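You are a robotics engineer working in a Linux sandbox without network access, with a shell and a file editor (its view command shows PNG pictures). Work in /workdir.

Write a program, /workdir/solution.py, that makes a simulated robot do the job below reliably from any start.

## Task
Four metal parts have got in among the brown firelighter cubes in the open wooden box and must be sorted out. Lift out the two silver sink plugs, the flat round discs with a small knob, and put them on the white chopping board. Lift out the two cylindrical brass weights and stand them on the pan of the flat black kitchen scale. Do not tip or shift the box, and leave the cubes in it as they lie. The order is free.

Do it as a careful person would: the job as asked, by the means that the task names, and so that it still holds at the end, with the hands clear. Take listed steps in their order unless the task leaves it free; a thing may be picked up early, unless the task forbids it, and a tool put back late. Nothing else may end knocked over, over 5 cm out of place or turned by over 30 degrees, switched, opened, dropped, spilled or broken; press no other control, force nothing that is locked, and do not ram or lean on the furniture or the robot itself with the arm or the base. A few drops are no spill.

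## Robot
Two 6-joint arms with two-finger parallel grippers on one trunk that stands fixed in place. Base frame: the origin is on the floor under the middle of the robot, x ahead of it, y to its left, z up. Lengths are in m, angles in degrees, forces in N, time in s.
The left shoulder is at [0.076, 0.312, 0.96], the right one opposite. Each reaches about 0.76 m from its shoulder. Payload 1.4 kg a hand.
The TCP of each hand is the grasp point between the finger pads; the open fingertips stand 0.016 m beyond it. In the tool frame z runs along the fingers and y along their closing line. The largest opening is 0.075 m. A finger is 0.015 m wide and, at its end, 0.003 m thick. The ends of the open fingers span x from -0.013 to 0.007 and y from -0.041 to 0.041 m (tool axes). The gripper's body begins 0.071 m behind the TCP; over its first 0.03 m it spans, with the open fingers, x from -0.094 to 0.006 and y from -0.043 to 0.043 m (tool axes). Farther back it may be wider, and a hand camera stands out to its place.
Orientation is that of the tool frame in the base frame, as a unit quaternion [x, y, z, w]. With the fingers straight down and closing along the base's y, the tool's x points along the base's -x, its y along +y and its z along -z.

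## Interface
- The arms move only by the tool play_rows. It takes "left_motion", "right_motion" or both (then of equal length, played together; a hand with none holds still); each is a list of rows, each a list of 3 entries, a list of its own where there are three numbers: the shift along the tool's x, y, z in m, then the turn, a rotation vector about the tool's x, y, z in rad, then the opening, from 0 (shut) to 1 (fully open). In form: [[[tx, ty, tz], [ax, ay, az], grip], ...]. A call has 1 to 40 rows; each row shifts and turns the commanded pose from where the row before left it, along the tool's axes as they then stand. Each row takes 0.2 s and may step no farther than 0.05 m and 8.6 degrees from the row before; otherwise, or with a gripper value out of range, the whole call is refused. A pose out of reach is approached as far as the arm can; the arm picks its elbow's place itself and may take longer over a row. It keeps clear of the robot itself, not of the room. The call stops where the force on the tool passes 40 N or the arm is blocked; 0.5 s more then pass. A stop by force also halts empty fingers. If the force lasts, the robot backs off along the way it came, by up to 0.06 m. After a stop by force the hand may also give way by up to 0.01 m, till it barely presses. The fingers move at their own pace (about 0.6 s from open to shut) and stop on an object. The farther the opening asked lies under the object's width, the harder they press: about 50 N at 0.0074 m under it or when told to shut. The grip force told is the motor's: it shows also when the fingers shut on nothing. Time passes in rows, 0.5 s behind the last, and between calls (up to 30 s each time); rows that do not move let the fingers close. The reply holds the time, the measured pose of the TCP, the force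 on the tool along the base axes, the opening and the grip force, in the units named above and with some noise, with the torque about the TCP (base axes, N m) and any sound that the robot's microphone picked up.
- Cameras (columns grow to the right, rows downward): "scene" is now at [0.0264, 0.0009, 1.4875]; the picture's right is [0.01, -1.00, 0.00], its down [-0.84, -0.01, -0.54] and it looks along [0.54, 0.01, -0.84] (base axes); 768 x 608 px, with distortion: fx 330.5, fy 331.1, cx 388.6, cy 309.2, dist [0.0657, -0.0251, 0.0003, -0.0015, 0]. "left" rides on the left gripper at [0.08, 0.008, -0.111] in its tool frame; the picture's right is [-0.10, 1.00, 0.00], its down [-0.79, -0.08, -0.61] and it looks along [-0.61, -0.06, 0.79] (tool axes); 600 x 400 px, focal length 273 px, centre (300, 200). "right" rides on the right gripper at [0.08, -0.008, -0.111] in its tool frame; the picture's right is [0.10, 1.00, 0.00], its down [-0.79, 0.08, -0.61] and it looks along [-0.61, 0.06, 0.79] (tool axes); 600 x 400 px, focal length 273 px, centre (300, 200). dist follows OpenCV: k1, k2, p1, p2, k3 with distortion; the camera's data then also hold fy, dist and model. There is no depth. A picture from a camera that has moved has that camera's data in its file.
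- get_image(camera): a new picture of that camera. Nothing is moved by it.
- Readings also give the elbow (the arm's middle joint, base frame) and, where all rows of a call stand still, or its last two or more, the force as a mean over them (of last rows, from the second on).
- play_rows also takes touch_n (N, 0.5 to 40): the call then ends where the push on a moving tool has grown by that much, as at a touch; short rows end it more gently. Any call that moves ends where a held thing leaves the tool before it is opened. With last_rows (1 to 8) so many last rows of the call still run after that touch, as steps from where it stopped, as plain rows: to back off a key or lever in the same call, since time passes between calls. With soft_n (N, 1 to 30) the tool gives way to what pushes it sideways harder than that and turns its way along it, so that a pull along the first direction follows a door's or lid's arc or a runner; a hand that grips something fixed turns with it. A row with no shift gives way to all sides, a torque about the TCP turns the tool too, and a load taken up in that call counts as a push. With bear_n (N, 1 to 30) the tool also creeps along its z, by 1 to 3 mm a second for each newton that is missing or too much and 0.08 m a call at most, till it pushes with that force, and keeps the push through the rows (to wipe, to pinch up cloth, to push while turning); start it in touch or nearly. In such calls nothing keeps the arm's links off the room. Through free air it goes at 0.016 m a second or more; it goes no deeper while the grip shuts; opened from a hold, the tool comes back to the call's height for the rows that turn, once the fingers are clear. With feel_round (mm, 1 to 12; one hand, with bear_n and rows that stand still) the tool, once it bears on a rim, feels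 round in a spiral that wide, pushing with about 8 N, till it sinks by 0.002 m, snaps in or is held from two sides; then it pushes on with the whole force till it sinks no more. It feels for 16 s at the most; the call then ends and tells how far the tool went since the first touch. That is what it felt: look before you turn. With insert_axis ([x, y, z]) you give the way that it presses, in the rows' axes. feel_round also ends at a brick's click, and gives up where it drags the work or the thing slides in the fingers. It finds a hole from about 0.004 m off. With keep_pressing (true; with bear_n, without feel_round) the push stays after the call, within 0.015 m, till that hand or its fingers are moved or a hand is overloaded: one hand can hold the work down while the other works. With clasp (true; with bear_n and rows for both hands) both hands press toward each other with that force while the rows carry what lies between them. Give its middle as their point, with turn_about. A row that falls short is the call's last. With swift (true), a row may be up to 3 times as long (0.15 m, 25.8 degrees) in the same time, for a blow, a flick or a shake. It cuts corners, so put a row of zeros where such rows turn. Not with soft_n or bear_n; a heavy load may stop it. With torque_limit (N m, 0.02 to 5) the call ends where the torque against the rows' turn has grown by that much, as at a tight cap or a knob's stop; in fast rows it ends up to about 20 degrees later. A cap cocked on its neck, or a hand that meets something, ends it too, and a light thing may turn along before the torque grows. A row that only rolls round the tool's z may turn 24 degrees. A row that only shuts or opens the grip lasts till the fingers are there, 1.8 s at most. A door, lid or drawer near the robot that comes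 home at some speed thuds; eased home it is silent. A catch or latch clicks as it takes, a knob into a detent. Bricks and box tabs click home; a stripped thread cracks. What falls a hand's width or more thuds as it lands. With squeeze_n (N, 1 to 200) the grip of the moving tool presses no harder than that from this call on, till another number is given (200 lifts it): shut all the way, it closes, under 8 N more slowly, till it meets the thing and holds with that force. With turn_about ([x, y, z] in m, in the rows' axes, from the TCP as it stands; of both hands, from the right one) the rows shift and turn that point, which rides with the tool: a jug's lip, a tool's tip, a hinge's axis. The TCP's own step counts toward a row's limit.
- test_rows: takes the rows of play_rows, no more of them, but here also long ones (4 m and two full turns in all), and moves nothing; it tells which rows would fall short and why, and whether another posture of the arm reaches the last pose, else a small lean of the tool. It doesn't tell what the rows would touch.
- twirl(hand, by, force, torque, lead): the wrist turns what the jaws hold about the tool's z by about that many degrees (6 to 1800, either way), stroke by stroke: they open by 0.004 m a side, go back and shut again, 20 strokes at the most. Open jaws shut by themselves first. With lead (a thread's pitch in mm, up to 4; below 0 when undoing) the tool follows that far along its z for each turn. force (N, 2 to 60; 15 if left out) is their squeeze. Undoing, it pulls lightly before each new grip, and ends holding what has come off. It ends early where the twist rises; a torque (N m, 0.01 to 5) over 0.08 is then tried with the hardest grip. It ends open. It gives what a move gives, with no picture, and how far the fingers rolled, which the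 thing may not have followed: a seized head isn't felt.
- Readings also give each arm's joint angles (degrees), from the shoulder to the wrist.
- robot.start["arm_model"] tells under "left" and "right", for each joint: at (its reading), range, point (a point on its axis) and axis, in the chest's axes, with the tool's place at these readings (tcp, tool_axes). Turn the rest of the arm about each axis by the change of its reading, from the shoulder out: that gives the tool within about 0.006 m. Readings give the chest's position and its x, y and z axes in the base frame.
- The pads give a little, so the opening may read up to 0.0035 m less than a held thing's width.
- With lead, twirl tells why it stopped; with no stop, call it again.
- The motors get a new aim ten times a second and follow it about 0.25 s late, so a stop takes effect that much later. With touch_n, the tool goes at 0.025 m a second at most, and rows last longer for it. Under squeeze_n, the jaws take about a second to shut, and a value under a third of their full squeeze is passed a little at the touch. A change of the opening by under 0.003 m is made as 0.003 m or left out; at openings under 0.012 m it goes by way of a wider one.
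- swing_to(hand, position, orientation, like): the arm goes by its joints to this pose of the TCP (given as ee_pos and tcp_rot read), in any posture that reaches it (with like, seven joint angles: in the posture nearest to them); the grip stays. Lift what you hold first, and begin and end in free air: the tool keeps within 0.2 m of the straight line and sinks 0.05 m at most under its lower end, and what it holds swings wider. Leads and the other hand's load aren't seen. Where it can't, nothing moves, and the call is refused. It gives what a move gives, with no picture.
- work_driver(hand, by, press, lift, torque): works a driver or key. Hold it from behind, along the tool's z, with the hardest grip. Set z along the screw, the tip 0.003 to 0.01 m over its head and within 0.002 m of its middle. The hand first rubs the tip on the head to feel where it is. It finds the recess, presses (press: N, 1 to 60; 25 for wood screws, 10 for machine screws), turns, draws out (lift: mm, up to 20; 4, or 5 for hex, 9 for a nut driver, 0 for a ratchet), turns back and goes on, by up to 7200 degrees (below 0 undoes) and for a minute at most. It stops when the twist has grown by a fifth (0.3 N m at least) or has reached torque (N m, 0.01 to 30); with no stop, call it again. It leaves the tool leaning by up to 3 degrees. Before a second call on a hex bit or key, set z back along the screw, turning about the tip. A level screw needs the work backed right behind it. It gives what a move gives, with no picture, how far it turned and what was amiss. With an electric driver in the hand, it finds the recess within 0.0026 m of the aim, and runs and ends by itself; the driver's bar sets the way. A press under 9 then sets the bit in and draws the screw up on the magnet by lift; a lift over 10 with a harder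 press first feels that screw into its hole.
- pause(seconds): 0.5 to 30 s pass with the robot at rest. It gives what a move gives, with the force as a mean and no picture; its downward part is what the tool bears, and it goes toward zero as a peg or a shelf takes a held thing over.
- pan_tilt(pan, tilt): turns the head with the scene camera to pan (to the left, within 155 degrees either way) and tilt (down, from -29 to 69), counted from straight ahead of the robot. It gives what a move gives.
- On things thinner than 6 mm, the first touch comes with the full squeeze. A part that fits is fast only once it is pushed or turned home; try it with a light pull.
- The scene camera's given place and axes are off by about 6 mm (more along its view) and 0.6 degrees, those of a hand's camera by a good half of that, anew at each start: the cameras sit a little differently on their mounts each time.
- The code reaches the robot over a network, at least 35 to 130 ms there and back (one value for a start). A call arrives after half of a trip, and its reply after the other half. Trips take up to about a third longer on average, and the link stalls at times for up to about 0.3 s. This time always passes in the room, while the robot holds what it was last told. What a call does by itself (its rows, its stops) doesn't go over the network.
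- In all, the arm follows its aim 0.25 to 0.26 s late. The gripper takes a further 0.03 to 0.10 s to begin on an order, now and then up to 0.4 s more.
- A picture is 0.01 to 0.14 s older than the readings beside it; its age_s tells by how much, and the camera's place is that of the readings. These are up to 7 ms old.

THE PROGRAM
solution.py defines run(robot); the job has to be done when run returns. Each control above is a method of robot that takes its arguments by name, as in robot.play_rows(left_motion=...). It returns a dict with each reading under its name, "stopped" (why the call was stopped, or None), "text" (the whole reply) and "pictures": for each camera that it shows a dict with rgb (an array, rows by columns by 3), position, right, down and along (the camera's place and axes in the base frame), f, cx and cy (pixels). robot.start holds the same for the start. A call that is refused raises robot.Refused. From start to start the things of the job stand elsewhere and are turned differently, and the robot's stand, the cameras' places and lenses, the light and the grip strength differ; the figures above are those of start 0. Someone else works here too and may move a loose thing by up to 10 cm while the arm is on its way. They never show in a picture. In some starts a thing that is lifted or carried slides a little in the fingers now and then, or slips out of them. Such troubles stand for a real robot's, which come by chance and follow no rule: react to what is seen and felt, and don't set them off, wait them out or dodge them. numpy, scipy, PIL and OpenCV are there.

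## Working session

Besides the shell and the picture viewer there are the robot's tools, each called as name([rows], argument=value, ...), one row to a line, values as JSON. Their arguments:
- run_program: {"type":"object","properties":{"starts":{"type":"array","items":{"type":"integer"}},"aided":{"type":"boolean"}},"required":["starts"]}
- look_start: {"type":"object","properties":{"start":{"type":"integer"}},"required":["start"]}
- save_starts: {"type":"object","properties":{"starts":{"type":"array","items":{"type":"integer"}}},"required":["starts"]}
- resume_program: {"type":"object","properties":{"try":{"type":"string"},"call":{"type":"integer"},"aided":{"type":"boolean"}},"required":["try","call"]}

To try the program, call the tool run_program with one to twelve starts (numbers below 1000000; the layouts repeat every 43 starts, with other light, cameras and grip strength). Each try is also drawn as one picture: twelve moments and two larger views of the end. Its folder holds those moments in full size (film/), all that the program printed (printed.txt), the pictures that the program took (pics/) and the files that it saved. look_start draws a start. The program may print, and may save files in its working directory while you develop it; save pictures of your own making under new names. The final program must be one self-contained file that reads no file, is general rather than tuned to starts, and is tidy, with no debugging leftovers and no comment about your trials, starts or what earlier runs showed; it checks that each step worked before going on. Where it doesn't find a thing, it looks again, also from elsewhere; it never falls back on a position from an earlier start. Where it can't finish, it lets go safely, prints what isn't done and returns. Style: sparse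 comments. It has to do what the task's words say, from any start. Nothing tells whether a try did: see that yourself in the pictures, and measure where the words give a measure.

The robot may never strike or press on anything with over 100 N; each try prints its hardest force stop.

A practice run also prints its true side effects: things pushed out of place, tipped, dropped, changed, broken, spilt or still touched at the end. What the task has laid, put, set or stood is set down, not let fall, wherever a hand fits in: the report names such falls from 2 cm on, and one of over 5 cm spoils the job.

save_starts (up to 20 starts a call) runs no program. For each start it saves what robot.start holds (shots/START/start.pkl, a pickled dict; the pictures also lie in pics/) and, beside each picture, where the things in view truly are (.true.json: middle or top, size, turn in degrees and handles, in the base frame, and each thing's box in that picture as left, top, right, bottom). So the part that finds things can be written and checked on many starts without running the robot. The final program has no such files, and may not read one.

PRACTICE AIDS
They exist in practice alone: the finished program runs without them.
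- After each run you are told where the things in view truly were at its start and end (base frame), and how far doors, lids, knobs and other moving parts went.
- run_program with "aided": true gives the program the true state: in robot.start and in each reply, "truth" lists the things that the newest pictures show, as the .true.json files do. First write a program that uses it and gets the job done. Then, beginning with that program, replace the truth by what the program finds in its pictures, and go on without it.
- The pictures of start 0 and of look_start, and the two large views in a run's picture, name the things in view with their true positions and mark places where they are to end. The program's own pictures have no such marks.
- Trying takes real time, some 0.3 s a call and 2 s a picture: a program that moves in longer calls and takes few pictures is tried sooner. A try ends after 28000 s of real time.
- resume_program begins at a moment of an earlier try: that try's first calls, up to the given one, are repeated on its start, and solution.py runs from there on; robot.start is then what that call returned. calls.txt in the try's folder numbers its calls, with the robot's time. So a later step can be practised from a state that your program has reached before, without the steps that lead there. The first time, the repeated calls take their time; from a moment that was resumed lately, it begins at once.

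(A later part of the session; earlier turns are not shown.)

View /workdir/v/sc1.jpg

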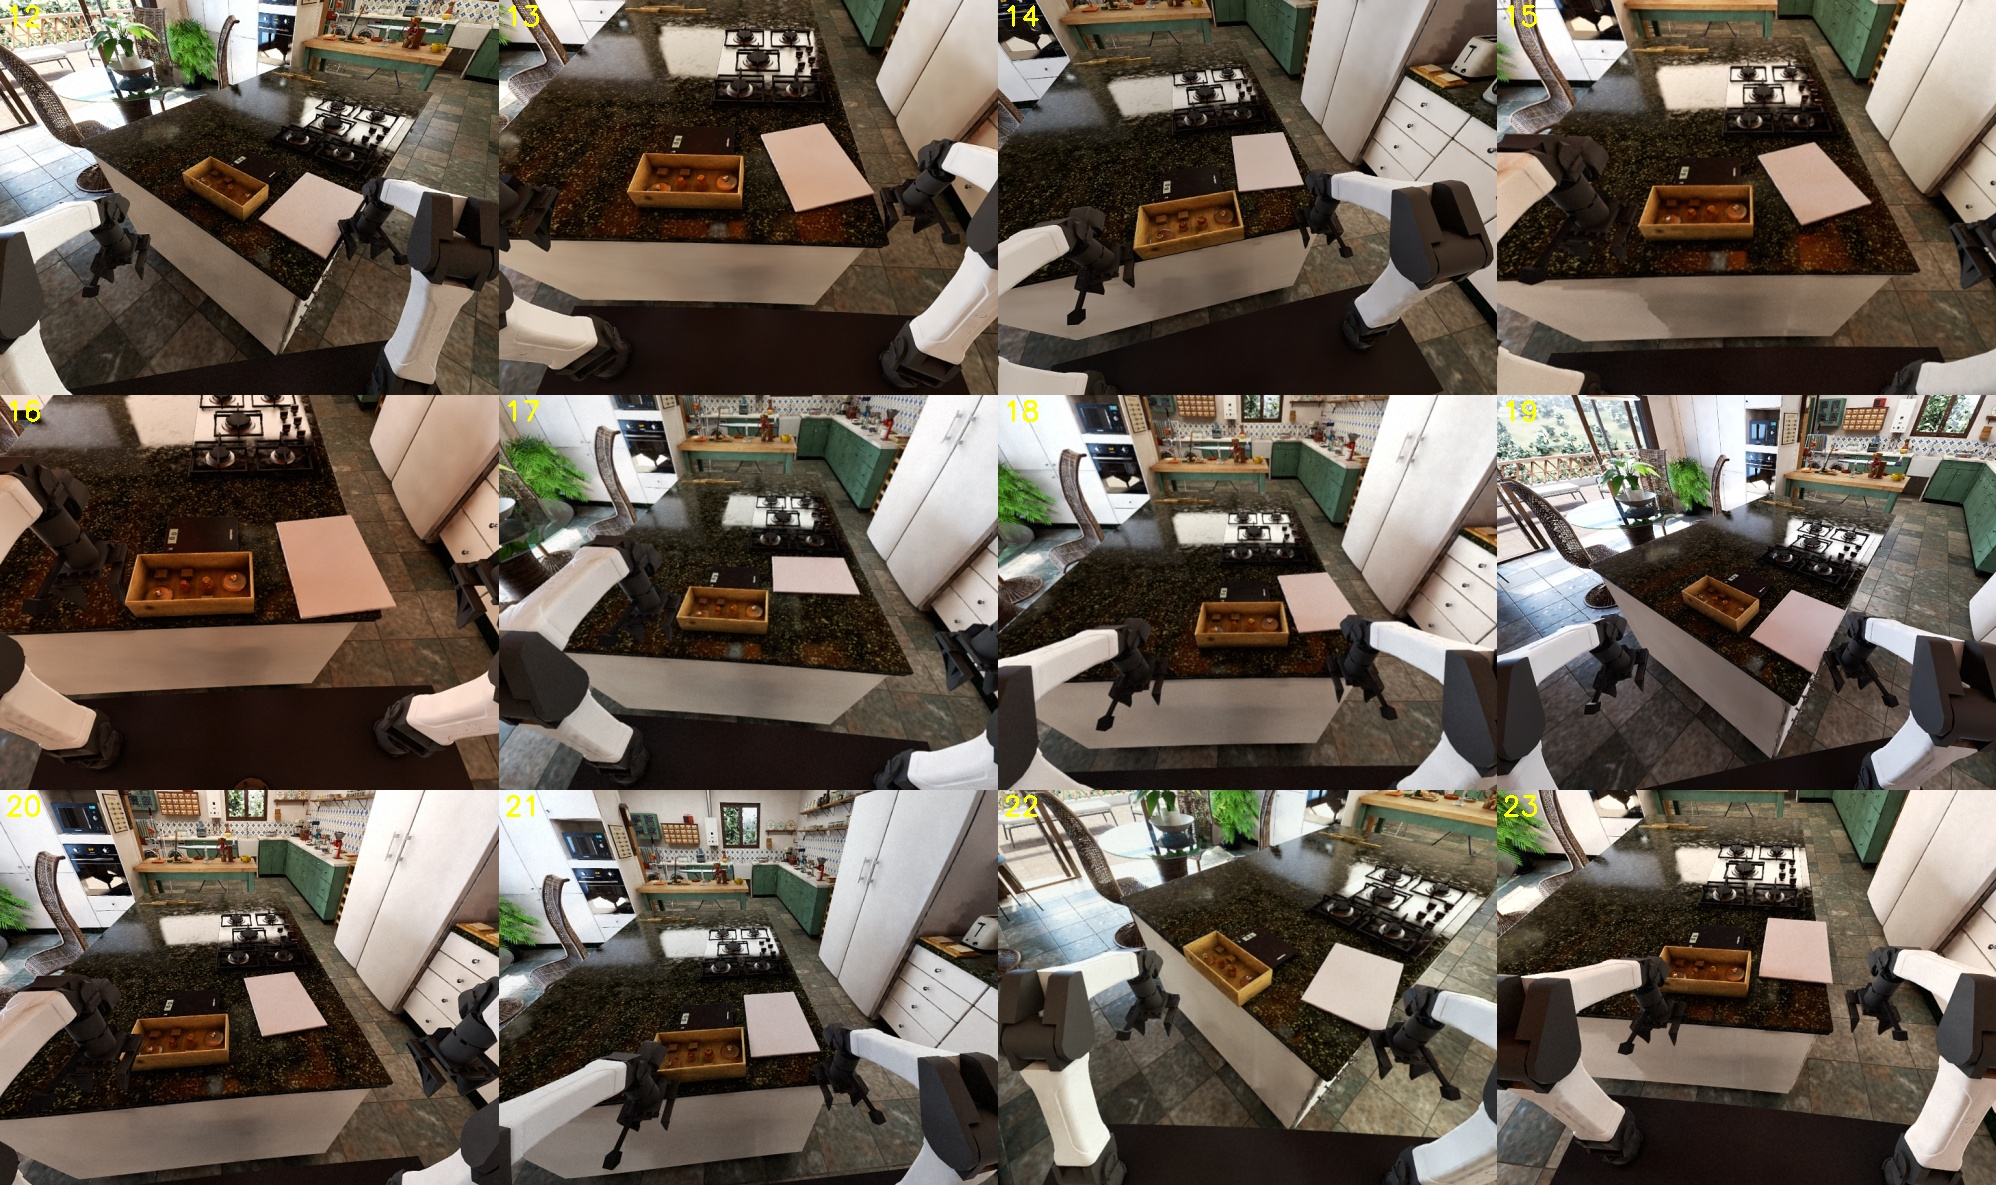

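View /workdir/v/sc2.jpg

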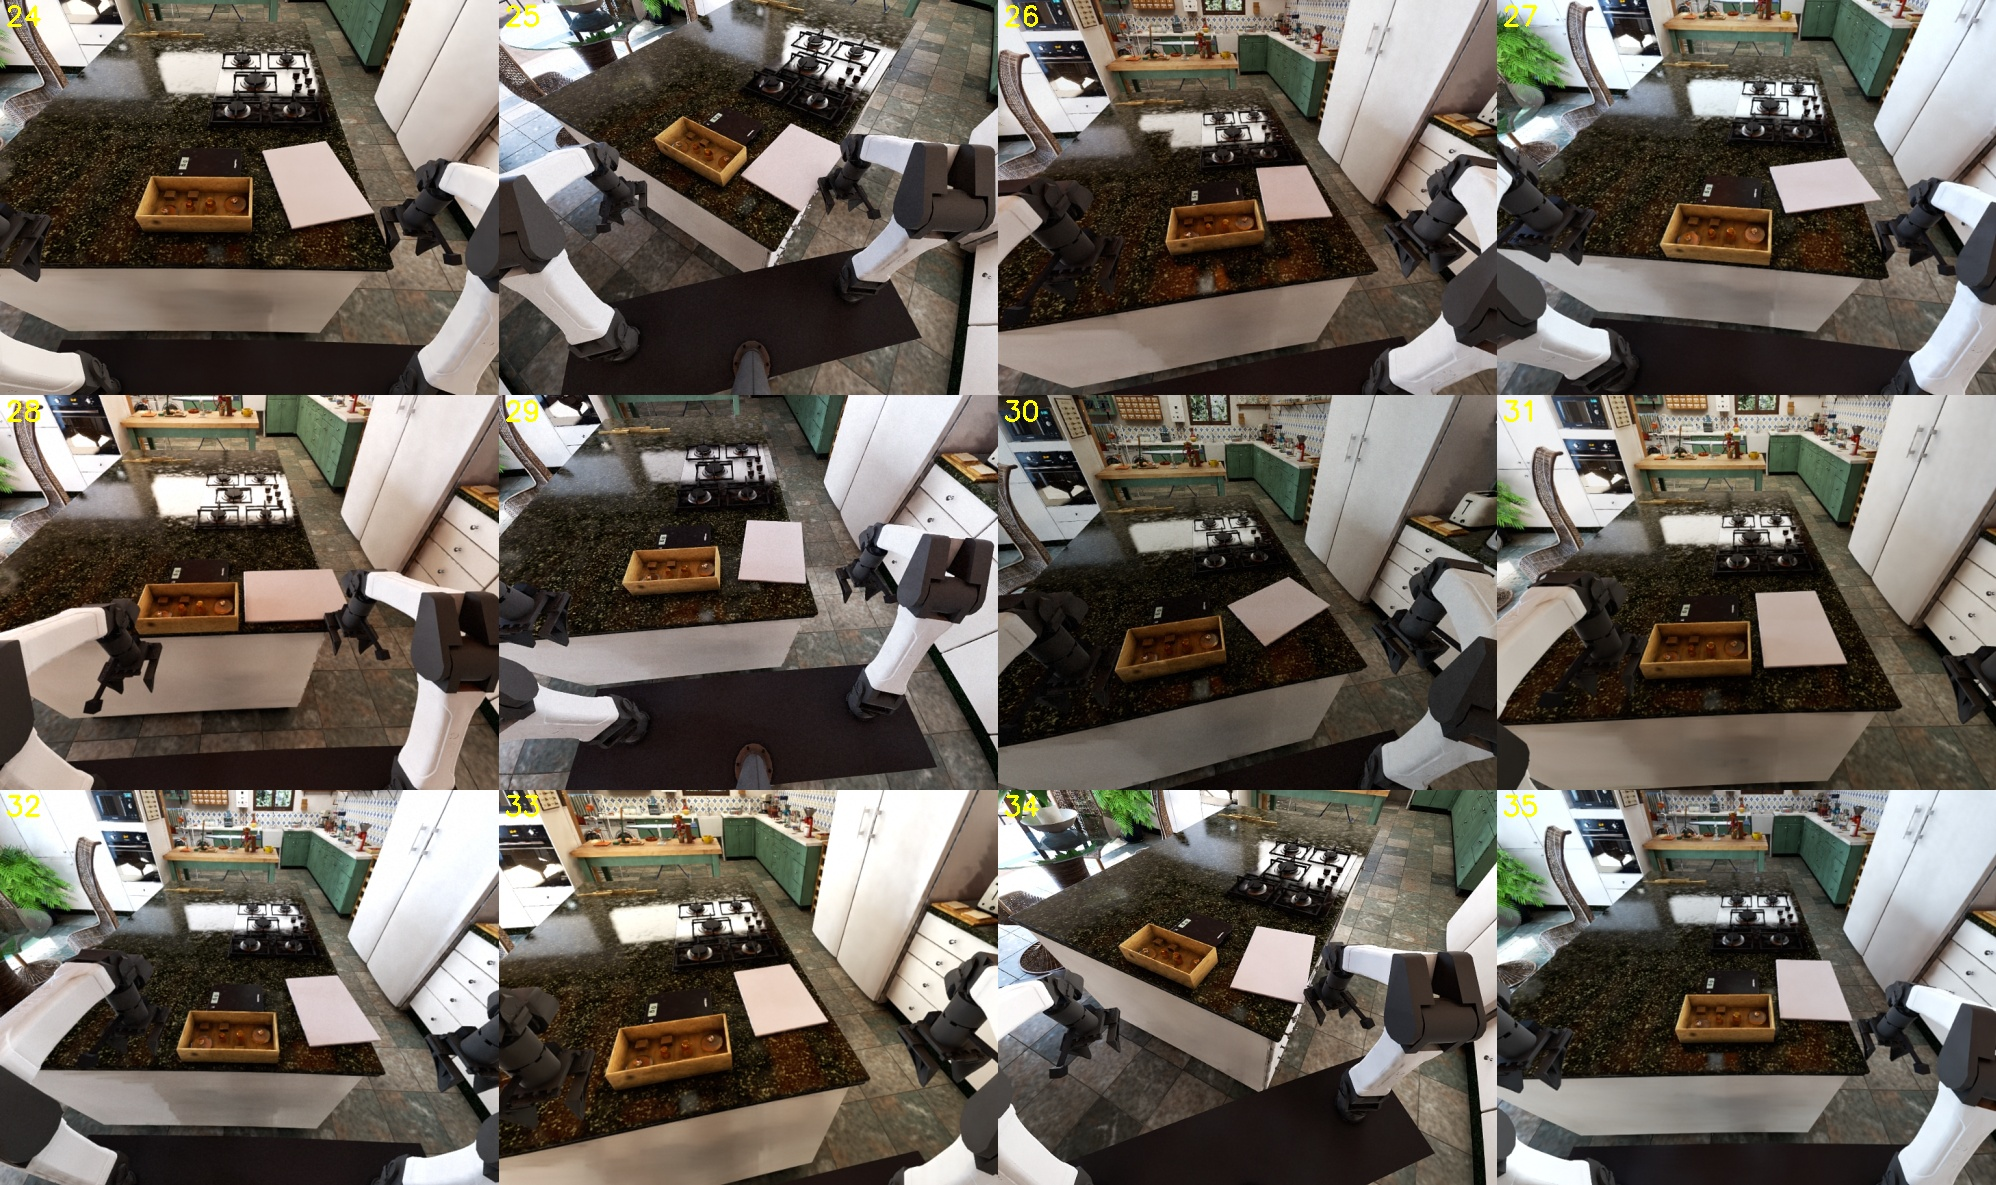

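save_starts(starts=[40,41,42])

```text
shots/40: start.pkl, pics/000_scene.true.json, pics/000_right.true.json, pics/000_left.true.json
shots/41: start.pkl, pics/000_scene.true.json, pics/000_right.true.json, pics/000_left.true.json
shots/42: start.pkl, pics/000_scene.true.json, pics/000_right.true.json, pics/000_left.true.json
```

```bash
cd /workdir; mkdir -p dev; cat > dev/kin0.py <<'E'
import pickle, json, numpy as np
from scipy.spatial.transform import Rotation as Rot
np.set_printoptions(precision=4,suppress=True,linewidth=160)
def fk(m,q):
    R=np.eye(3); t=np.zeros(3); pts=[];axs=[]
    for a,p,q0,qi in zip(m['axis'],m['point'],m['at'],q):
        a=np.array(a);p=np.array(p)
        pts.append(R@p+t);axs.append(R@a)
        Ri=Rot.from_rotvec(a*np.radians(qi-q0)).as_matrix()
        t=t+R@(p-Ri@p); R=R@Ri
    return R@np.array(m['tcp'])+t, R@np.array(m['tool_axes']).T,np.array(pts),np.array(axs)
if __name__=='__main__':
  for i in (0,1,12):
    s=pickle.load(open(f'shots/{i}/start.pkl','rb'))
    for h in('left','right'):
        m=s['arm_model'][h]
        p,R,pts,axs=fk(m,[0,0,0,90,0,90,0])
        print(i,h,p,m['range']);print(R);print(np.hstack([pts,axs]))
E
python3 dev/kin0.py
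cat > dev/layouts.py <<'E'
import json,numpy as np,pickle
def layout(i):
    t=json.load(open(f'/workdir/shots/{i}/pics/000_scene.true.json'))['things']
    d={}
    for o in t:
        if o['name']=='kindling box': d['box']=(np.array(o['centre'][:2]),o['yaw'])
        if o['name']=='chopping board' and 'centre' in o: d['board']=(np.array(o['centre'][:2]),o['yaw'])
        if o['name']=='chopping board' and 'top' in o: d['board_top']=(np.array(o['top'][:2]),o['yaw'])
        if o['name']=='kitchen scale pan': d['pan']=(np.array(o['top'][:2]),o['yaw'])
    return d,t
if __name__=='__main__':
    for i in range(33,43):
        d,t=layout(i); print(i,d,[o['name'] for o in t] if 'box' not in d else '')
E
python3 dev/layouts.py
```

```text
0 left [0.5653 0.3001 0.2799] [[-148.0, 173.0], [-88.0, 118.0], [0.0, 0.0], [2.0, 175.0], [-88.0, 88.0], [2.0, 178.0], [-118.0, 118.0]]
[[-0.0001  0.      1.    ]
 [ 0.0001  1.     -0.    ]
 [-1.      0.0001 -0.    ]]
[[ 0.06    0.3    -0.0409  0.      0.     -1.    ]
 [ 0.08    0.3     0.     -0.0001  1.      0.    ]
 [ 0.08    0.3     0.      0.      0.      0.    ]
 [ 0.08    0.3     0.264  -0.0001  1.      0.    ]
 [ 0.325   0.2999  0.324  -0.0001  1.      0.    ]
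 [ 0.399   0.3     0.3635  0.0001  0.      1.    ]
 [ 0.4344  0.3     0.324  -1.      0.      0.    ]]
0 right [ 0.5653 -0.2999  0.2799] [[-148.0, 173.0], [-88.0, 118.0], [0.0, 0.0], [2.0, 175.0], [-88.0, 88.0], [2.0, 178.0], [-118.0, 118.0]]
[[-0.     -0.0002  1.    ]
 [ 0.0001  1.      0.0001]
 [-1.      0.0001 -0.0001]]
[[ 0.06   -0.3    -0.0409  0.      0.      1.    ]
 [ 0.08   -0.2999  0.     -0.0001  1.      0.    ]
 [ 0.08   -0.2999  0.      0.      0.      0.    ]
 [ 0.08   -0.3     0.264  -0.0001  1.      0.    ]
 [ 0.3251 -0.3     0.324  -0.0001  1.     -0.    ]
 [ 0.3991 -0.3     0.3635 -0.0001  0.     -1.    ]
 [ 0.4344 -0.2999  0.324   1.      0.0001 -0.0001]]
1 left [0.5653 0.3    0.2799] [[-148.0, 173.0], [-88.0, 118.0], [0.0, 0.0], [2.0, 175.0], [-88.0, 88.0], [2.0, 178.0], [-118.0, 118.0]]
[[-0.     -0.      1.0001]
 [-0.0001  1.     -0.0001]
 [-1.     -0.0001  0.    ]]
[[ 0.06    0.3    -0.0409  0.      0.     -1.    ]
 [ 0.08    0.3    -0.     -0.      1.      0.    ]
 [ 0.08    0.3    -0.      0.      0.      0.    ]
 [ 0.08    0.3     0.264  -0.      1.      0.    ]
 [ 0.325   0.3     0.324  -0.      1.      0.    ]
 [ 0.399   0.3     0.3634 -0.     -0.      1.    ]
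 [ 0.4343  0.3     0.3239 -1.0001  0.0001 -0.    ]]
1 right [ 0.5654 -0.3     0.2799] [[-148.0, 173.0], [-88.0, 118.0], [0.0, 0.0], [2.0, 175.0], [-88.0, 88.0], [2.0, 178.0], [-118.0, 118.0]]
[[ 0.      0.0001  1.    ]
 [-0.0001  1.     -0.    ]
 [-1.     -0.0001  0.    ]]
[[ 0.06   -0.3    -0.0409  0.      0.      1.    ]
 [ 0.08   -0.3     0.      0.      1.      0.    ]
 [ 0.08   -0.3     0.      0.      0.      0.    ]
 [ 0.08   -0.3     0.264   0.      1.     -0.    ]
 [ 0.325  -0.2999  0.324   0.      1.     -0.    ]
 [ 0.399  -0.3     0.3635  0.0001 -0.     -1.    ]
 [ 0.4343 -0.3     0.324   1.     -0.      0.    ]]
12 left [0.5652 0.3    0.2799] [[-148.0, 173.0], [-88.0, 118.0], [0.0, 0.0], [2.0, 175.0], [-88.0, 88.0], [2.0, 178.0], [-118.0, 118.0]]
[[-0.     -0.0001  1.    ]
 [-0.0001  1.     -0.    ]
 [-1.     -0.0001 -0.0001]]
[[ 0.06    0.3    -0.0409  0.      0.     -1.    ]
 [ 0.08    0.2999 -0.      0.0001  1.      0.    ]
 [ 0.08    0.2999 -0.      0.      0.      0.    ]
 [ 0.08    0.3     0.2639  0.0001  1.      0.    ]
 [ 0.325   0.2999  0.324   0.0001  1.      0.    ]
 [ 0.399   0.3     0.3635  0.     -0.      1.    ]
 [ 0.4343  0.3     0.324  -1.      0.      0.0001]]
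12 right [ 0.5653 -0.3     0.2799] [[-148.0, 173.0], [-88.0, 118.0], [0.0, 0.0], [2.0, 175.0], [-88.0, 88.0], [2.0, 178.0], [-118.0, 118.0]]
[[-0.0001 -0.      1.    ]
 [ 0.      1.      0.    ]
 [-1.      0.0001 -0.0001]]
[[ 0.06   -0.3    -0.0409  0.      0.      1.    ]
 [ 0.08   -0.2999  0.     -0.0001  1.      0.    ]
 [ 0.08   -0.2999  0.      0.      0.      0.    ]
 [ 0.0801 -0.3     0.264  -0.0001  1.      0.    ]
 [ 0.325  -0.3     0.3239 -0.0001  1.      0.    ]
 [ 0.399  -0.3     0.3634 -0.0002 -0.     -1.    ]
 [ 0.4343 -0.3     0.324   1.      0.     -0.0001]]
33 {'board_top': (array([ 0.69 , -0.234]), 96.0), 'pan': (array([0.68 , 0.096]), -180.0), 'box': (array([0.49 , 0.114]), -180.0)} 
34 {'board_top': (array([ 0.565, -0.299]), 59.0), 'pan': (array([ 0.801, -0.077]), 135.0), 'board': (array([ 0.565, -0.299]), 56.0), 'box': (array([0.68, 0.07]), 135.0)} 
35 {'board_top': (array([ 0.675, -0.242]), 90.0), 'pan': (array([0.68 , 0.055]), 180.0), 'board': (array([ 0.675, -0.242]), 87.0)} ['plug', 'chopping board', 'plug', 'two hundred gram weight', 'kitchen scale pan', 'hundred gram weight', 'chopping board', 'island chest top drawer', 'firelighter cube', 'island chest second drawer']
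36 {'board_top': (array([ 0.708, -0.217]), 178.0), 'pan': (array([0.601, 0.112]), -180.0), 'board': (array([ 0.708, -0.217]), 175.0), 'box': (array([0.411, 0.13 ]), -180.0)} 
37 {'board_top': (array([ 0.712, -0.212]), -87.0), 'pan': (array([0.598, 0.112]), -180.0), 'box': (array([0.408, 0.13 ]), -180.0), 'board': (array([ 0.712, -0.212]), -90.0)} 
38 {'board_top': (array([ 0.665, -0.242]), 90.0), 'pan': (array([0.656, 0.062]), -180.0), 'box': (array([0.466, 0.08 ]), -180.0), 'board': (array([ 0.665, -0.242]), 87.0)} 
39 {'board_top': (array([ 0.717, -0.17 ]), 158.0), 'pan': (array([0.68 , 0.196]), -180.0), 'box': (array([0.49 , 0.214]), -180.0)} 
40 {'board_top': (array([ 0.603, -0.261]), 88.0), 'pan': (array([0.622, 0.062]), 180.0), 'box': (array([0.432, 0.08 ]), -180.0), 'board': (array([ 0.603, -0.261]), 85.0)} 
41 {'board_top': (array([ 0.737, -0.185]), 178.0), 'pan': (array([0.68 , 0.148]), 180.0), 'box': (array([0.49 , 0.166]), -180.0), 'board': (array([ 0.737, -0.185]), 175.0)} 
42 {'board_top': (array([ 0.729, -0.385]), 90.0), 'pan': (array([ 0.734, -0.088]), 180.0)} ['plug', 'chopping board', 'plug', 'two hundred gram weight', 'kitchen scale pan', 'hundred gram weight', 'firelighter cube']
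```

```bash
cd /workdir; cat > dev/kin.py <<'E'
import numpy as np
from scipy.spatial.transform import Rotation as Rot
BASE={'left':np.array([0.06,0.3,0.96]),'right':np.array([0.06,-0.3,0.96])}
SG={'left':-1,'right':1}
L1=0.264;L2=np.hypot(0.245,0.06);A2=np.arctan2(0.06,0.245);L3=0.074;TZ=0.1663;TX=0.044
LO=np.array([-148,-88,2,-88,2,-118.]);HI=np.array([173,118,175,88,178,118.])
def Rz(a): c,s=np.cos(a),np.sin(a); return np.array([[c,-s,0],[s,c,0],[0,0,1]])
def Ry(a): c,s=np.cos(a),np.sin(a); return np.array([[c,0,s],[0,1,0],[-s,0,c]])
def Rx(a): c,s=np.cos(a),np.sin(a); return np.array([[1,0,0],[0,c,-s],[0,s,c]])
T0=np.array([[0,0,1.],[0,1,0],[-1,0,0]])
def fk(h,q):
    q=np.radians(q); s=SG[h]
    R=Rz(s*q[0]); p=BASE[h]+R@[0.02,0,0]; pts=[p]
    R=R@Ry(q[1]); p=p+R@[0,0,L1]; pts.append(p)
    R=R@Ry(q[2]-np.pi/2); p=p+R@[0.245,0,0.06]; pts.append(p)
    R=R@Ry(q[3]); p=p+R@[L3,0,0]; pts.append(p)
    R=R@Rz(-s*(q[4]-np.pi/2))@Rx(s*q[5])@T0
    return p+R@[TX,0,TZ],R,np.array(pts)
def ik(h,p,R):
    s=SG[h]; w=p-R@[TX,0,TZ]-BASE[h]
    az=np.arctan2(w[1],w[0]); M=Rz(-az)@R; z=M[:,2]
    yaw=np.arcsin(np.clip(z[1],-1,1)); pit=np.arctan2(-z[2],z[0])
    N=Rz(-yaw)@Ry(-pit)@M@T0.T; roll=np.arctan2(N[2,1],N[1,1])
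    u=np.hypot(w[0],w[1])-0.02-L3*np.cos(pit); v=w[2]+L3*np.sin(pit); d=np.hypot(u,v)
    if d>L1+L2 or d<0.05: return None
    q2=np.arctan2(u,v)-np.arccos((L1*L1+d*d-L2*L2)/(2*L1*d))
    q3=np.pi-np.arccos((L1*L1+L2*L2-d*d)/(2*L1*L2))+A2
    q=np.degrees([s*az,q2,q3,pit-q2-q3+np.pi/2,np.pi/2-s*yaw,s*roll])
    return q
def ok(q,m=0): return q is not None and (q>LO+m).all() and (q<HI-m).all()
def tool(az,tilt,roll=0):
    return Rz(np.radians(az))@Ry(np.radians(90-tilt))@Rx(np.radians(roll))@T0
if __name__=='__main__':
    import pickle
    np.set_printoptions(precision=4,suppress=True)
    for i in (0,12,6):
        s=pickle.load(open(f'/workdir/shots/{i}/start.pkl','rb'))
        for h in BASE:
            q=np.delete(s[h+'_joint angles'],2); p,R,_=fk(h,q)
            print(p-s[h+'_ee_pos'],(Rot.from_matrix(R).inv()*Rot.from_quat(s[h+'_tcp_rot'])).as_rotvec(degrees=True),ik(h,p,R)-q)
    import kin0
    for h in BASE:
        q=np.array([20,30,60,40,60,50.]); a=kin0.fk(s['arm_model'][h],np.insert(q,2,0)); b=fk(h,q)
        print(a[0]+[0,0,.96]-b[0],np.abs(a[1]-b[1]).max(),ik(h,b[0],b[1])-q)
    print(tool(0,0))
    for R in (tool(-90,90,-30),tool(-90,90,30),tool(-90,90,60),tool(-90,90,-60)):
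        print(R[:,1],ik('left',np.array([0.27,-0.08,1.17]),R))
E
cd dev; python3 kin.py
```

```text
[ 0.0001 -0.0002 -0.0001] [ 0.0887  0.0045 -0.0421] [-0. -0.  0. -0.  0. -0.]
[-0.0002 -0.0002 -0.0003] [ 0.0788 -0.0793 -0.0403] [-0. -0.  0.  0.  0. -0.]
[-0.0001 -0.0001 -0.    ] [-0.0595  0.031   0.0399] [ 0.  0. -0.  0.  0.  0.]
[0.0003 0.0001 0.0003] [ 0.0001  0.049  -0.0286] [ 0. -0.  0.  0.  0.  0.]
[-0.0004 -0.0002 -0.0001] [-0.0428 -0.0448 -0.1284] [-0. -0.  0. -0.  0. -0.]
[ 0.      0.     -0.0001] [ 0.0575 -0.0261 -0.0311] [ 0. -0.  0.  0.  0.  0.]
[-0.     -0.0001 -0.    ] 7.368094794112795e-05 [ 0.  0.  0. -0.  0.  0.]
[0.     0.0001 0.    ] 7.413171188227347e-05 [ 0.  0.  0. -0.  0.  0.]
[[-1.  0.  0.]
 [ 0.  1.  0.]
 [-0.  0. -1.]]
[ 0.866  0.    -0.5  ] [ 42.6488  -6.6168 113.5904 -16.9735  42.6488  30.    ]
[0.866 0.    0.5  ] [ 48.6607 -13.4636 119.1872 -15.7236  48.6607 -30.    ]
[0.5   0.    0.866] [ 51.1877 -15.6012 124.4279 -18.8267  51.1877 -60.    ]
[ 0.5    0.    -0.866] [ 40.7393  -3.6528 114.5791 -20.9264  40.7393  60.    ]
```

```bash
cd /workdir; cat > dev/util.py <<'E'
import numpy as np, pickle
from scipy.spatial.transform import Rotation as Rot
from kin import *
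np.set_printoptions(precision=4,suppress=True,linewidth=160)
def pose(r,h): return np.array(r[h+'_ee_pos']),Rot.from_quat(r[h+'_tcp_rot']).as_matrix()
def swing(robot,h,p,R):
    q=ik(h,np.array(p),R); assert ok(q),q
    r=robot.swing_to(hand=h,position=list(map(float,p)),orientation=Rot.from_matrix(R).as_quat().tolist(),like=np.insert(q,2,0).tolist())
    P,Q=pose(r,h); print('swing',h,np.array(p),'err',P-p,Rot.from_matrix(Q@R.T).as_rotvec(degrees=True),r['stopped'],r['clock'],r[h+'_wrist_force'])
    return r
def rows(p0,R0,p1,R1,g,step=0.03,ang=7):
    rv=Rot.from_matrix(R0.T@R1).as_rotvec()
    n=max(1,int(np.ceil(max(np.linalg.norm(p1-p0)/step,np.degrees(np.linalg.norm(rv))/ang))))
    out=[];R=R0
    for i in range(n):
        out.append([(R.T@(p1-p0)/n).tolist(),(rv/n).tolist(),g]); R=R@Rot.from_rotvec(rv/n).as_matrix()
    return out
E
cat > solution.py <<'E'
import sys; sys.path.insert(0,'/workdir/dev')
from util import *
def run(robot):
    log=[]
    def snap(tag,cams):
        for c in cams:
            r=robot.get_image(camera=c); log.append((tag,c,r))
    r=robot.start
    p,R=pose(r,'right')
    r=robot.play_rows(right_motion=rows(p,R,p+[-0.05,0,0.2],R,1))
    print(r['text'], r['pictures'].keys())
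    print(pose(r,'right')[0]-p)
    for k in range(3):
        r=robot.play_rows(right_motion=[[[0,0,0],[0,0,0],1]]); print(pose(r,'right')[0]-p,r['clock'])
    for k in range(5):
        r=robot.play_rows(right_motion=[[[0,0,-0.002],[0,0,0],1]]); print(pose(r,'right')[0]-p,r['clock'])
    for k in range(5):
        r=robot.play_rows(right_motion=[[[0,0,0.002],[0,0,0],1]]); print(pose(r,'right')[0]-p,r['clock'])
    swing(robot,'left',[0.3,0.3,1.17],tool(0,30))
    swing(robot,'left',[0.27,-0.08,1.17],tool(-90,90,60)); snap('a',['scene'])
    swing(robot,'left',[0.27,-0.08,1.2],tool(-90,90,-30)); snap('b',['scene'])
    swing(robot,'left',[0.27,-0.08,1.2],tool(-90,90,-110)); snap('c',['scene'])
    for tag,p,az,t in (('d',[0.45,0.2,1.12],-15,20),('e',[0.47,0.19,1.05],-15,35),('f',[0.46,0.2,1.0],-15,40),('g',[0.6,0.16,1.08],-15,45),('h',[0.58,-0.05,1.08],-35,55)):
        swing(robot,'left',p,tool(az,t)); snap(tag,['left','scene'])
    r=robot.play_rows(left_motion=[[[0,0,0],[0,0,0],0]]); snap('i',['left']); print(r['text'])
    pickle.dump(log,open('log.pkl','wb'))
E
```

```text
(no output)
```

run_program(starts=[0], aided=true)

```text
start 0: the program crashed; ended at 12 s after 14 calls; force stops 0; side effects: none; picture: runs/004_start0/film.png
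truly, at the start (base frame, m): plug middle [0.47, 0.264, 0.93], turned 90.0 degrees; chopping board top [0.675, -0.149, 0.919], turned 90.0 degrees; plug middle [0.51, 0.068, 0.93], turned 90.0 degrees; two hundred gram weight middle [0.49, 0.136, 0.94], turned 90.0 degrees; kitchen scale pan top [0.68, 0.148, 0.928], turned 180.0 degrees; hundred gram weight middle [0.49, 0.196, 0.935], turned 90.0 degrees; firelighter cube middle [0.535, 0.266, 0.926], turned 90.0 degrees; kindling box middle [0.49, 0.166, 0.945], turned -180.0 degrees; chopping board middle [0.675, -0.149, 0.914], turned 87.0 degrees; firelighter cube middle [0.535, 0.196, 0.926], turned 90.0 degrees
truly, at the end (base frame, m): plug middle [0.47, 0.264, 0.93], turned 90.0 degrees; chopping board top [0.675, -0.149, 0.919], turned 90.0 degrees; plug middle [0.51, 0.068, 0.93], turned 90.0 degrees; two hundred gram weight middle [0.49, 0.136, 0.94], turned 90.0 degrees; kitchen scale pan top [0.68, 0.148, 0.928], turned 180.0 degrees; hundred gram weight middle [0.49, 0.196, 0.935], turned 90.0 degrees; firelighter cube middle [0.535, 0.266, 0.926], turned 90.0 degrees; kindling box middle [0.49, 0.166, 0.945], turned -180.0 degrees; firelighter cube middle [0.535, 0.196, 0.926], turned 90.0 degrees; chopping board middle [0.675, -0.149, 0.914], turned 87.0 degrees
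clock: 1.6
left_ee_pos: [0.2362, 0.4634, 1.0348]
left_tcp_rot: [-0.003, 1.0, 0.006, -0.001]
left_wrist_force: [0.4, -0.7, 0.0]
left_ft_torque: [-0.03, 0.01, 0.0]
left_width: 0.0749
left_finger_force: 0.1
left_joint angles: [-36.2, 1.3, 0.0, 90.8, 87.6, 90.6, -35.9]
left_elbow: [0.0812, 0.3151, 1.224]
right_ee_pos: [0.3405, -0.4071, 1.0161]
right_tcp_rot: [-0.001, 1.0, 0.001, -0.014]
right_wrist_force: [-0.8, 0.0, -2.1]
right_ft_torque: [-0.03, -0.05, -0.02]
right_width: 0.0749
right_finger_force: 0.1
right_joint angles: [-18.1, 17.5, 0.0, 76.4, 87.6, 90.4, -18.2]
right_elbow: [0.154, -0.3309, 1.212]
right hand out of reach, approached as far as the arm can: row 5 (row 5: joint 4 at its end (1 is at the shoulder); short by 0.007 m and 0.0 degrees)
right joints allow a turn about the tool's z of: [140.0, -100.0]
chest position: [-0.0001, 0.0001, 0.9599]
chest axes: [[1.0, 0.0, 0.0], [0.0, 1.0, 0.0], [0.0, 0.0, 1.0]]
head pan, tilt: [0.6, 57.6] dict_keys([])
[-0.0339  0.0016  0.131 ]
[-0.0339  0.0016  0.1313] 2.4
[-0.0339  0.0016  0.1314] 3.1
[-0.0339  0.0015  0.1314] 3.9
[-0.0346  0.0005  0.1314] 4.7
[-0.0349  0.0005  0.1331] 5.5
[-0.0348  0.0005  0.1332] 6.3
[-0.0351  0.0011  0.1355] 7.0
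[-0.0353  0.0009  0.1357] 7.8
[-0.035   0.0015  0.1358] 8.6
[-0.0351  0.001   0.1357] 9.4
[-0.0345  0.001   0.1351] 10.2
[-0.0351  0.001   0.1329] 11.0
[-0.0348  0.001   0.1317] 11.7
Traceback (most recent call last):
  File "solution.py", line 19, in run
    swing(robot,'left',[0.3,0.3,1.17],tool(0,30))
    ~~~~~^^^^^^^^^^^^^^^^^^^^^^^^^^^^^^^^^^^^^^^^
  File "/workdir/dev/util.py", line 7, in swing
    q=ik(h,np.array(p),R); assert ok(q),q
                                  ~~^^^
AssertionError: [-0.     -8.6403 67.1624 91.4779 90.     -0.    ]
```

```bash
cd /workdir; cat > solution.py <<'E'
import sys; sys.path.insert(0,'/workdir/dev')
from util import *
def run(robot):
    log=[]
    def snap(tag,cams):
        for c in cams:
            r=robot.get_image(camera=c); log.append((tag,c,r))
    swing(robot,'left',[0.3,0.3,1.17],tool(0,50))
    swing(robot,'left',[0.27,-0.08,1.17],tool(-90,90,60)); snap('a',['scene'])
    swing(robot,'left',[0.27,-0.08,1.2],tool(-90,90,-30)); snap('b',['scene'])
    swing(robot,'left',[0.27,-0.08,1.2],tool(-90,90,-110)); snap('c',['scene'])
    for tag,p,az,t in (('d',[0.45,0.2,1.12],-15,25),('e',[0.47,0.19,1.05],-15,35),('f',[0.48,0.2,1.02],-15,40),('g',[0.6,0.16,1.08],-15,50),('h',[0.58,-0.05,1.08],-35,60)):
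        swing(robot,'left',p,tool(az,t)); snap(tag,['left','scene'])
    r=robot.play_rows(left_motion=[[[0,0,0],[0,0,0],0]]); snap('i',['left']); print(r['text'])
    pickle.dump(log,open('log.pkl','wb'))
E
cd dev; python3 -c "
from util import *
for p,az,t in (([0.3,0.3,1.17],0,50),([0.45,0.2,1.12],-15,25),([0.47,0.19,1.05],-15,35),([0.48,0.2,1.02],-15,40),([0.6,0.16,1.08],-15,50),([0.58,-0.05,1.08],-35,60)): print(ik('left',np.array(p),tool(az,t)))"
```

```text
[ -0.     -28.4341  91.0348  67.3992  90.      -0.    ]
[14.3309 30.297  31.5686 93.1359 89.7172 -0.6064]
[15.0213 12.3258 79.0349 53.6392 90.0122  0.0175]
[13.0644  8.5057 92.6919 38.8184 88.756  -1.483 ]
[14.4339 33.4883 49.8556 46.6575 89.5663 -0.3639]
[33.6883 44.5245 38.3217 37.1603 88.864  -0.656 ]
```

run_program(starts=[0], aided=true)

```text
start 0: the program crashed; ended at 5 s after 7 calls; force stops 0; side effects: none; picture: runs/005_start0/film.png
truly, at the start (base frame, m): plug middle [0.47, 0.264, 0.93], turned 90.0 degrees; chopping board top [0.675, -0.149, 0.919], turned 90.0 degrees; plug middle [0.51, 0.068, 0.93], turned 90.0 degrees; two hundred gram weight middle [0.49, 0.136, 0.94], turned 90.0 degrees; kitchen scale pan top [0.68, 0.148, 0.928], turned 180.0 degrees; hundred gram weight middle [0.49, 0.196, 0.935], turned 90.0 degrees; firelighter cube middle [0.535, 0.266, 0.926], turned 90.0 degrees; kindling box middle [0.49, 0.166, 0.945], turned -180.0 degrees; chopping board middle [0.675, -0.149, 0.914], turned 87.0 degrees; firelighter cube middle [0.535, 0.196, 0.926], turned 90.0 degrees
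truly, at the end (base frame, m): chopping board top [0.675, -0.149, 0.919], turned 90.0 degrees; plug middle [0.51, 0.068, 0.93], turned 90.0 degrees; two hundred gram weight middle [0.49, 0.136, 0.94], turned 90.0 degrees; chopping board middle [0.675, -0.149, 0.914], turned 87.0 degrees; kindling box middle [0.49, 0.166, 0.945], turned -180.0 degrees
truly, parts that move: kitchen scale tare button slides from 0 (shut) to 2 (open) mm: -0 at the start, -0 to -0 on the way, -0 at the end
swing left [0.3  0.3  1.17] err [-0.0006 -0.0004  0.0018] [-0.007  -0.1584 -0.2561] None 1.2 [-1.6, 3.4, 0.1]
swing left [ 0.27 -0.08  1.17] err [0.0006 0.0019 0.0078] [-0.7979 -0.2572  0.4654] None 2.5 [0.1, 0.2, 3.0]
swing left [ 0.27 -0.08  1.2 ] err [-0.0021  0.     -0.0012] [-0.0405 -0.5245  0.0701] None 4.0 [-5.1, 2.7, -4.6]
swing left [ 0.27 -0.08  1.2 ] err [-0.0021  0.0003  0.0055] [-0.4508 -0.7822  0.2441] None 5.3 [0.7, -0.8, 1.8]
Traceback (most recent call last):
  File "solution.py", line 13, in run
    swing(robot,'left',p,tool(az,t)); snap(tag,['left','scene'])
    ~~~~~^^^^^^^^^^^^^^^^^^^^^^^^^^^
  File "/workdir/dev/util.py", line 7, in swing
    q=ik(h,np.array(p),R); assert ok(q),q
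                                  ~~^^^
AssertionError: [14.3309 30.297  31.5686 93.1359 89.7172 -0.6064]
```

```bash
cd /workdir; sed -i 's/\[0.45,0.2,1.12\],-15,25/[0.45,0.2,1.10],-15,30/' solution.py; ls runs/005_start0 runs/005_start0/pics; cat runs/005_start0/calls.txt
```

```text
runs/005_start0:
calls.txt
film
film.png
pics
printed.txt
solution.py

runs/005_start0/pics:
000_left.json
000_left.png
000_right.json
000_right.png
000_scene.json
000_scene.png
003_scene.json
003_scene.png
005_scene.json
005_scene.png
007_scene.json
007_scene.png
1 1.2 s swing_to
2 2.5 s swing_to
3 2.6 s get_image
4 4.0 s swing_to
5 4.0 s get_image
6 5.3 s swing_to
7 5.4 s get_image
```

run_program(starts=[0], aided=true)

```text
start 0: the program ran to its end; ended at 13 s after 24 calls; force stops 0; side effects: none; picture: runs/006_start0/film.png
truly, at the start (base frame, m): plug middle [0.47, 0.264, 0.93], turned 90.0 degrees; chopping board top [0.675, -0.149, 0.919], turned 90.0 degrees; plug middle [0.51, 0.068, 0.93], turned 90.0 degrees; two hundred gram weight middle [0.49, 0.136, 0.94], turned 90.0 degrees; kitchen scale pan top [0.68, 0.148, 0.928], turned 180.0 degrees; hundred gram weight middle [0.49, 0.196, 0.935], turned 90.0 degrees; firelighter cube middle [0.535, 0.266, 0.926], turned 90.0 degrees; kindling box middle [0.49, 0.166, 0.945], turned -180.0 degrees; chopping board middle [0.675, -0.149, 0.914], turned 87.0 degrees; firelighter cube middle [0.535, 0.196, 0.926], turned 90.0 degrees
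truly, at the end (base frame, m): plug middle [0.47, 0.264, 0.93], turned 90.0 degrees; chopping board top [0.675, -0.149, 0.919], turned 90.0 degrees; plug middle [0.51, 0.068, 0.93], turned 90.0 degrees; two hundred gram weight middle [0.49, 0.136, 0.94], turned 90.0 degrees; hundred gram weight middle [0.49, 0.196, 0.935], turned 90.0 degrees; chopping board middle [0.675, -0.149, 0.914], turned 87.0 degrees; kindling box middle [0.49, 0.166, 0.945], turned -180.0 degrees; kitchen scale middle [0.68, 0.166, 0.919], turned 180.0 degrees; firelighter cube middle [0.535, 0.196, 0.926], turned 90.0 degrees; island chest top drawer middle [0.61, -0.016, 0.785], slid to 0.0 (shut 0.0, open 0.44); island chest second drawer middle [0.61, -0.016, 0.655], slid to 0.0 (shut 0.0, open 0.44)
truly, parts that move: kitchen scale tare button slides from 0 (shut) to 2 (open) mm: -0 at the start, -0 to -0 on the way, -0 at the end; island chest top drawer slides from 0 (shut) to 440 (open) mm: 0 at the start, 0 to 0 on the way, 0 at the end; island chest second drawer slides from 0 (shut) to 440 (open) mm: 0 at the start, 0 to 0 on the way, 0 at the end
swing left [0.3  0.3  1.17] err [-0.0005 -0.0003  0.0018] [ 0.0968 -0.1584 -0.2076] None 1.2 [-1.0, 2.9, 3.0]
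swing left [ 0.27 -0.08  1.17] err [0.0007 0.0019 0.0062] [-0.5788  0.1761  0.6586] None 2.6 [0.7, -0.8, 2.5]
swing left [ 0.27 -0.08  1.2 ] err [-0.0018  0.0002  0.0005] [-0.2916 -0.2737  0.0188] None 4.0 [-0.4, -1.5, 1.5]
swing left [ 0.27 -0.08  1.2 ] err [-0.0019  0.0002  0.0049] [-0.1455 -0.7023  0.108 ] None 5.3 [-1.7, 1.0, 0.2]
swing left [0.45 0.2  1.1 ] err [-0.0013 -0.0006  0.0017] [-0.2534 -0.2538 -0.1666] None 6.9 [-7.4, 1.2, -7.6]
swing left [0.47 0.19 1.05] err [ 0.0018  0.0007 -0.0015] [ 0.0371  0.2456 -0.3014] None 8.1 [8.3, -0.4, 5.1]
swing left [0.48 0.2  1.02] err [ 0.0005 -0.0021 -0.0032] [0.2476 0.7221 0.1355] None 9.2 [5.4, -2.1, 2.5]
swing left [0.6  0.16 1.08] err [-0.0004  0.0035  0.0038] [-0.1095 -0.4802  0.1455] None 10.6 [-8.6, 3.3, -6.1]
swing left [ 0.58 -0.05  1.08] err [-0.0057 -0.005   0.0039] [-0.0379 -0.1195 -0.6337] None 11.8 [-11.5, 6.2, -5.7]
clock: 13.2
left_ee_pos: [0.5792, -0.0501, 1.0823]
left_tcp_rot: [0.262, 0.825, -0.153, 0.477]
left_wrist_force: [0.6, 0.6, 0.5]
left_mean force: [-1.05, 0.24, -0.14]
left_ft_torque: [0.02, -0.01, 0.04]
left_width: 0.0
left_finger_force: 38.8
left_joint angles: [33.7, 44.4, 0.0, 38.2, 37.3, 88.6, -0.6]
left_elbow: [0.2301, 0.1863, 1.1492]
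right_ee_pos: [0.3744, -0.4087, 0.8851]
right_tcp_rot: [-0.003, 1.0, -0.002, -0.007]
right_wrist_force: [0.2, -0.5, 0.0]
right_mean force: [-0.46, 0.06, -0.16]
right_ft_torque: [0.01, 0.02, 0.0]
right_width: 0.0749
right_finger_force: 0.1
right_joint angles: [-16.7, 26.0, 0.0, 94.4, 60.3, 90.4, -17.0]
right_elbow: [0.1899, -0.339, 1.197]
left joints allow a turn about the tool's z of: [120.0, -120.0]
chest position: [-0.0001, 0.0001, 0.9599]
chest axes: [[1.0, 0.0, 0.0], [0.0, 1.0, 0.0], [0.0, 0.0, 1.0]]
head pan, tilt: [0.6, 57.6]
```

```bash
cd /workdir; ls runs/006_start0 runs/006_start0/pics | tr '\n' ' '; python3 -c "
import cv2,numpy as np
d='runs/006_start0/pics/'
ims=[cv2.imread(d+f'{n:03d}_scene.png') for n in (3,5,7)]
ims=[(255*(i/255.)**0.55).astype(np.uint8)[150:600,150:600] for i in ims]
cv2.imwrite('v/a.jpg',cv2.resize(np.hstack(ims),None,fx=1.45,fy=1.45,interpolation=cv2.INTER_CUBIC))
import glob
ims=[cv2.imread(f) for f in sorted(glob.glob(d+'*_left.png'))[1:]]
cv2.imwrite('v/b.jpg',np.vstack([np.hstack(ims[:3]),np.hstack(ims[3:6])]))
"
```

```text
runs/006_start0: calls.txt film film.png log.pkl pics printed.txt solution.py  runs/006_start0/pics: 000_left.json 000_left.png 000_right.json 000_right.png 000_scene.json 000_scene.png 003_scene.json 003_scene.png 005_scene.json 005_scene.png 007_scene.json 007_scene.png 009_left.json 009_left.png 010_scene.json 010_scene.png 012_left.json 012_left.png 013_scene.json 013_scene.png 015_left.json 015_left.png 016_scene.json 016_scene.png 018_left.json 018_left.png 019_scene.json 019_scene.png 021_left.json 021_left.png 022_scene.json 022_scene.png 024_left.json 024_left.png 
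```

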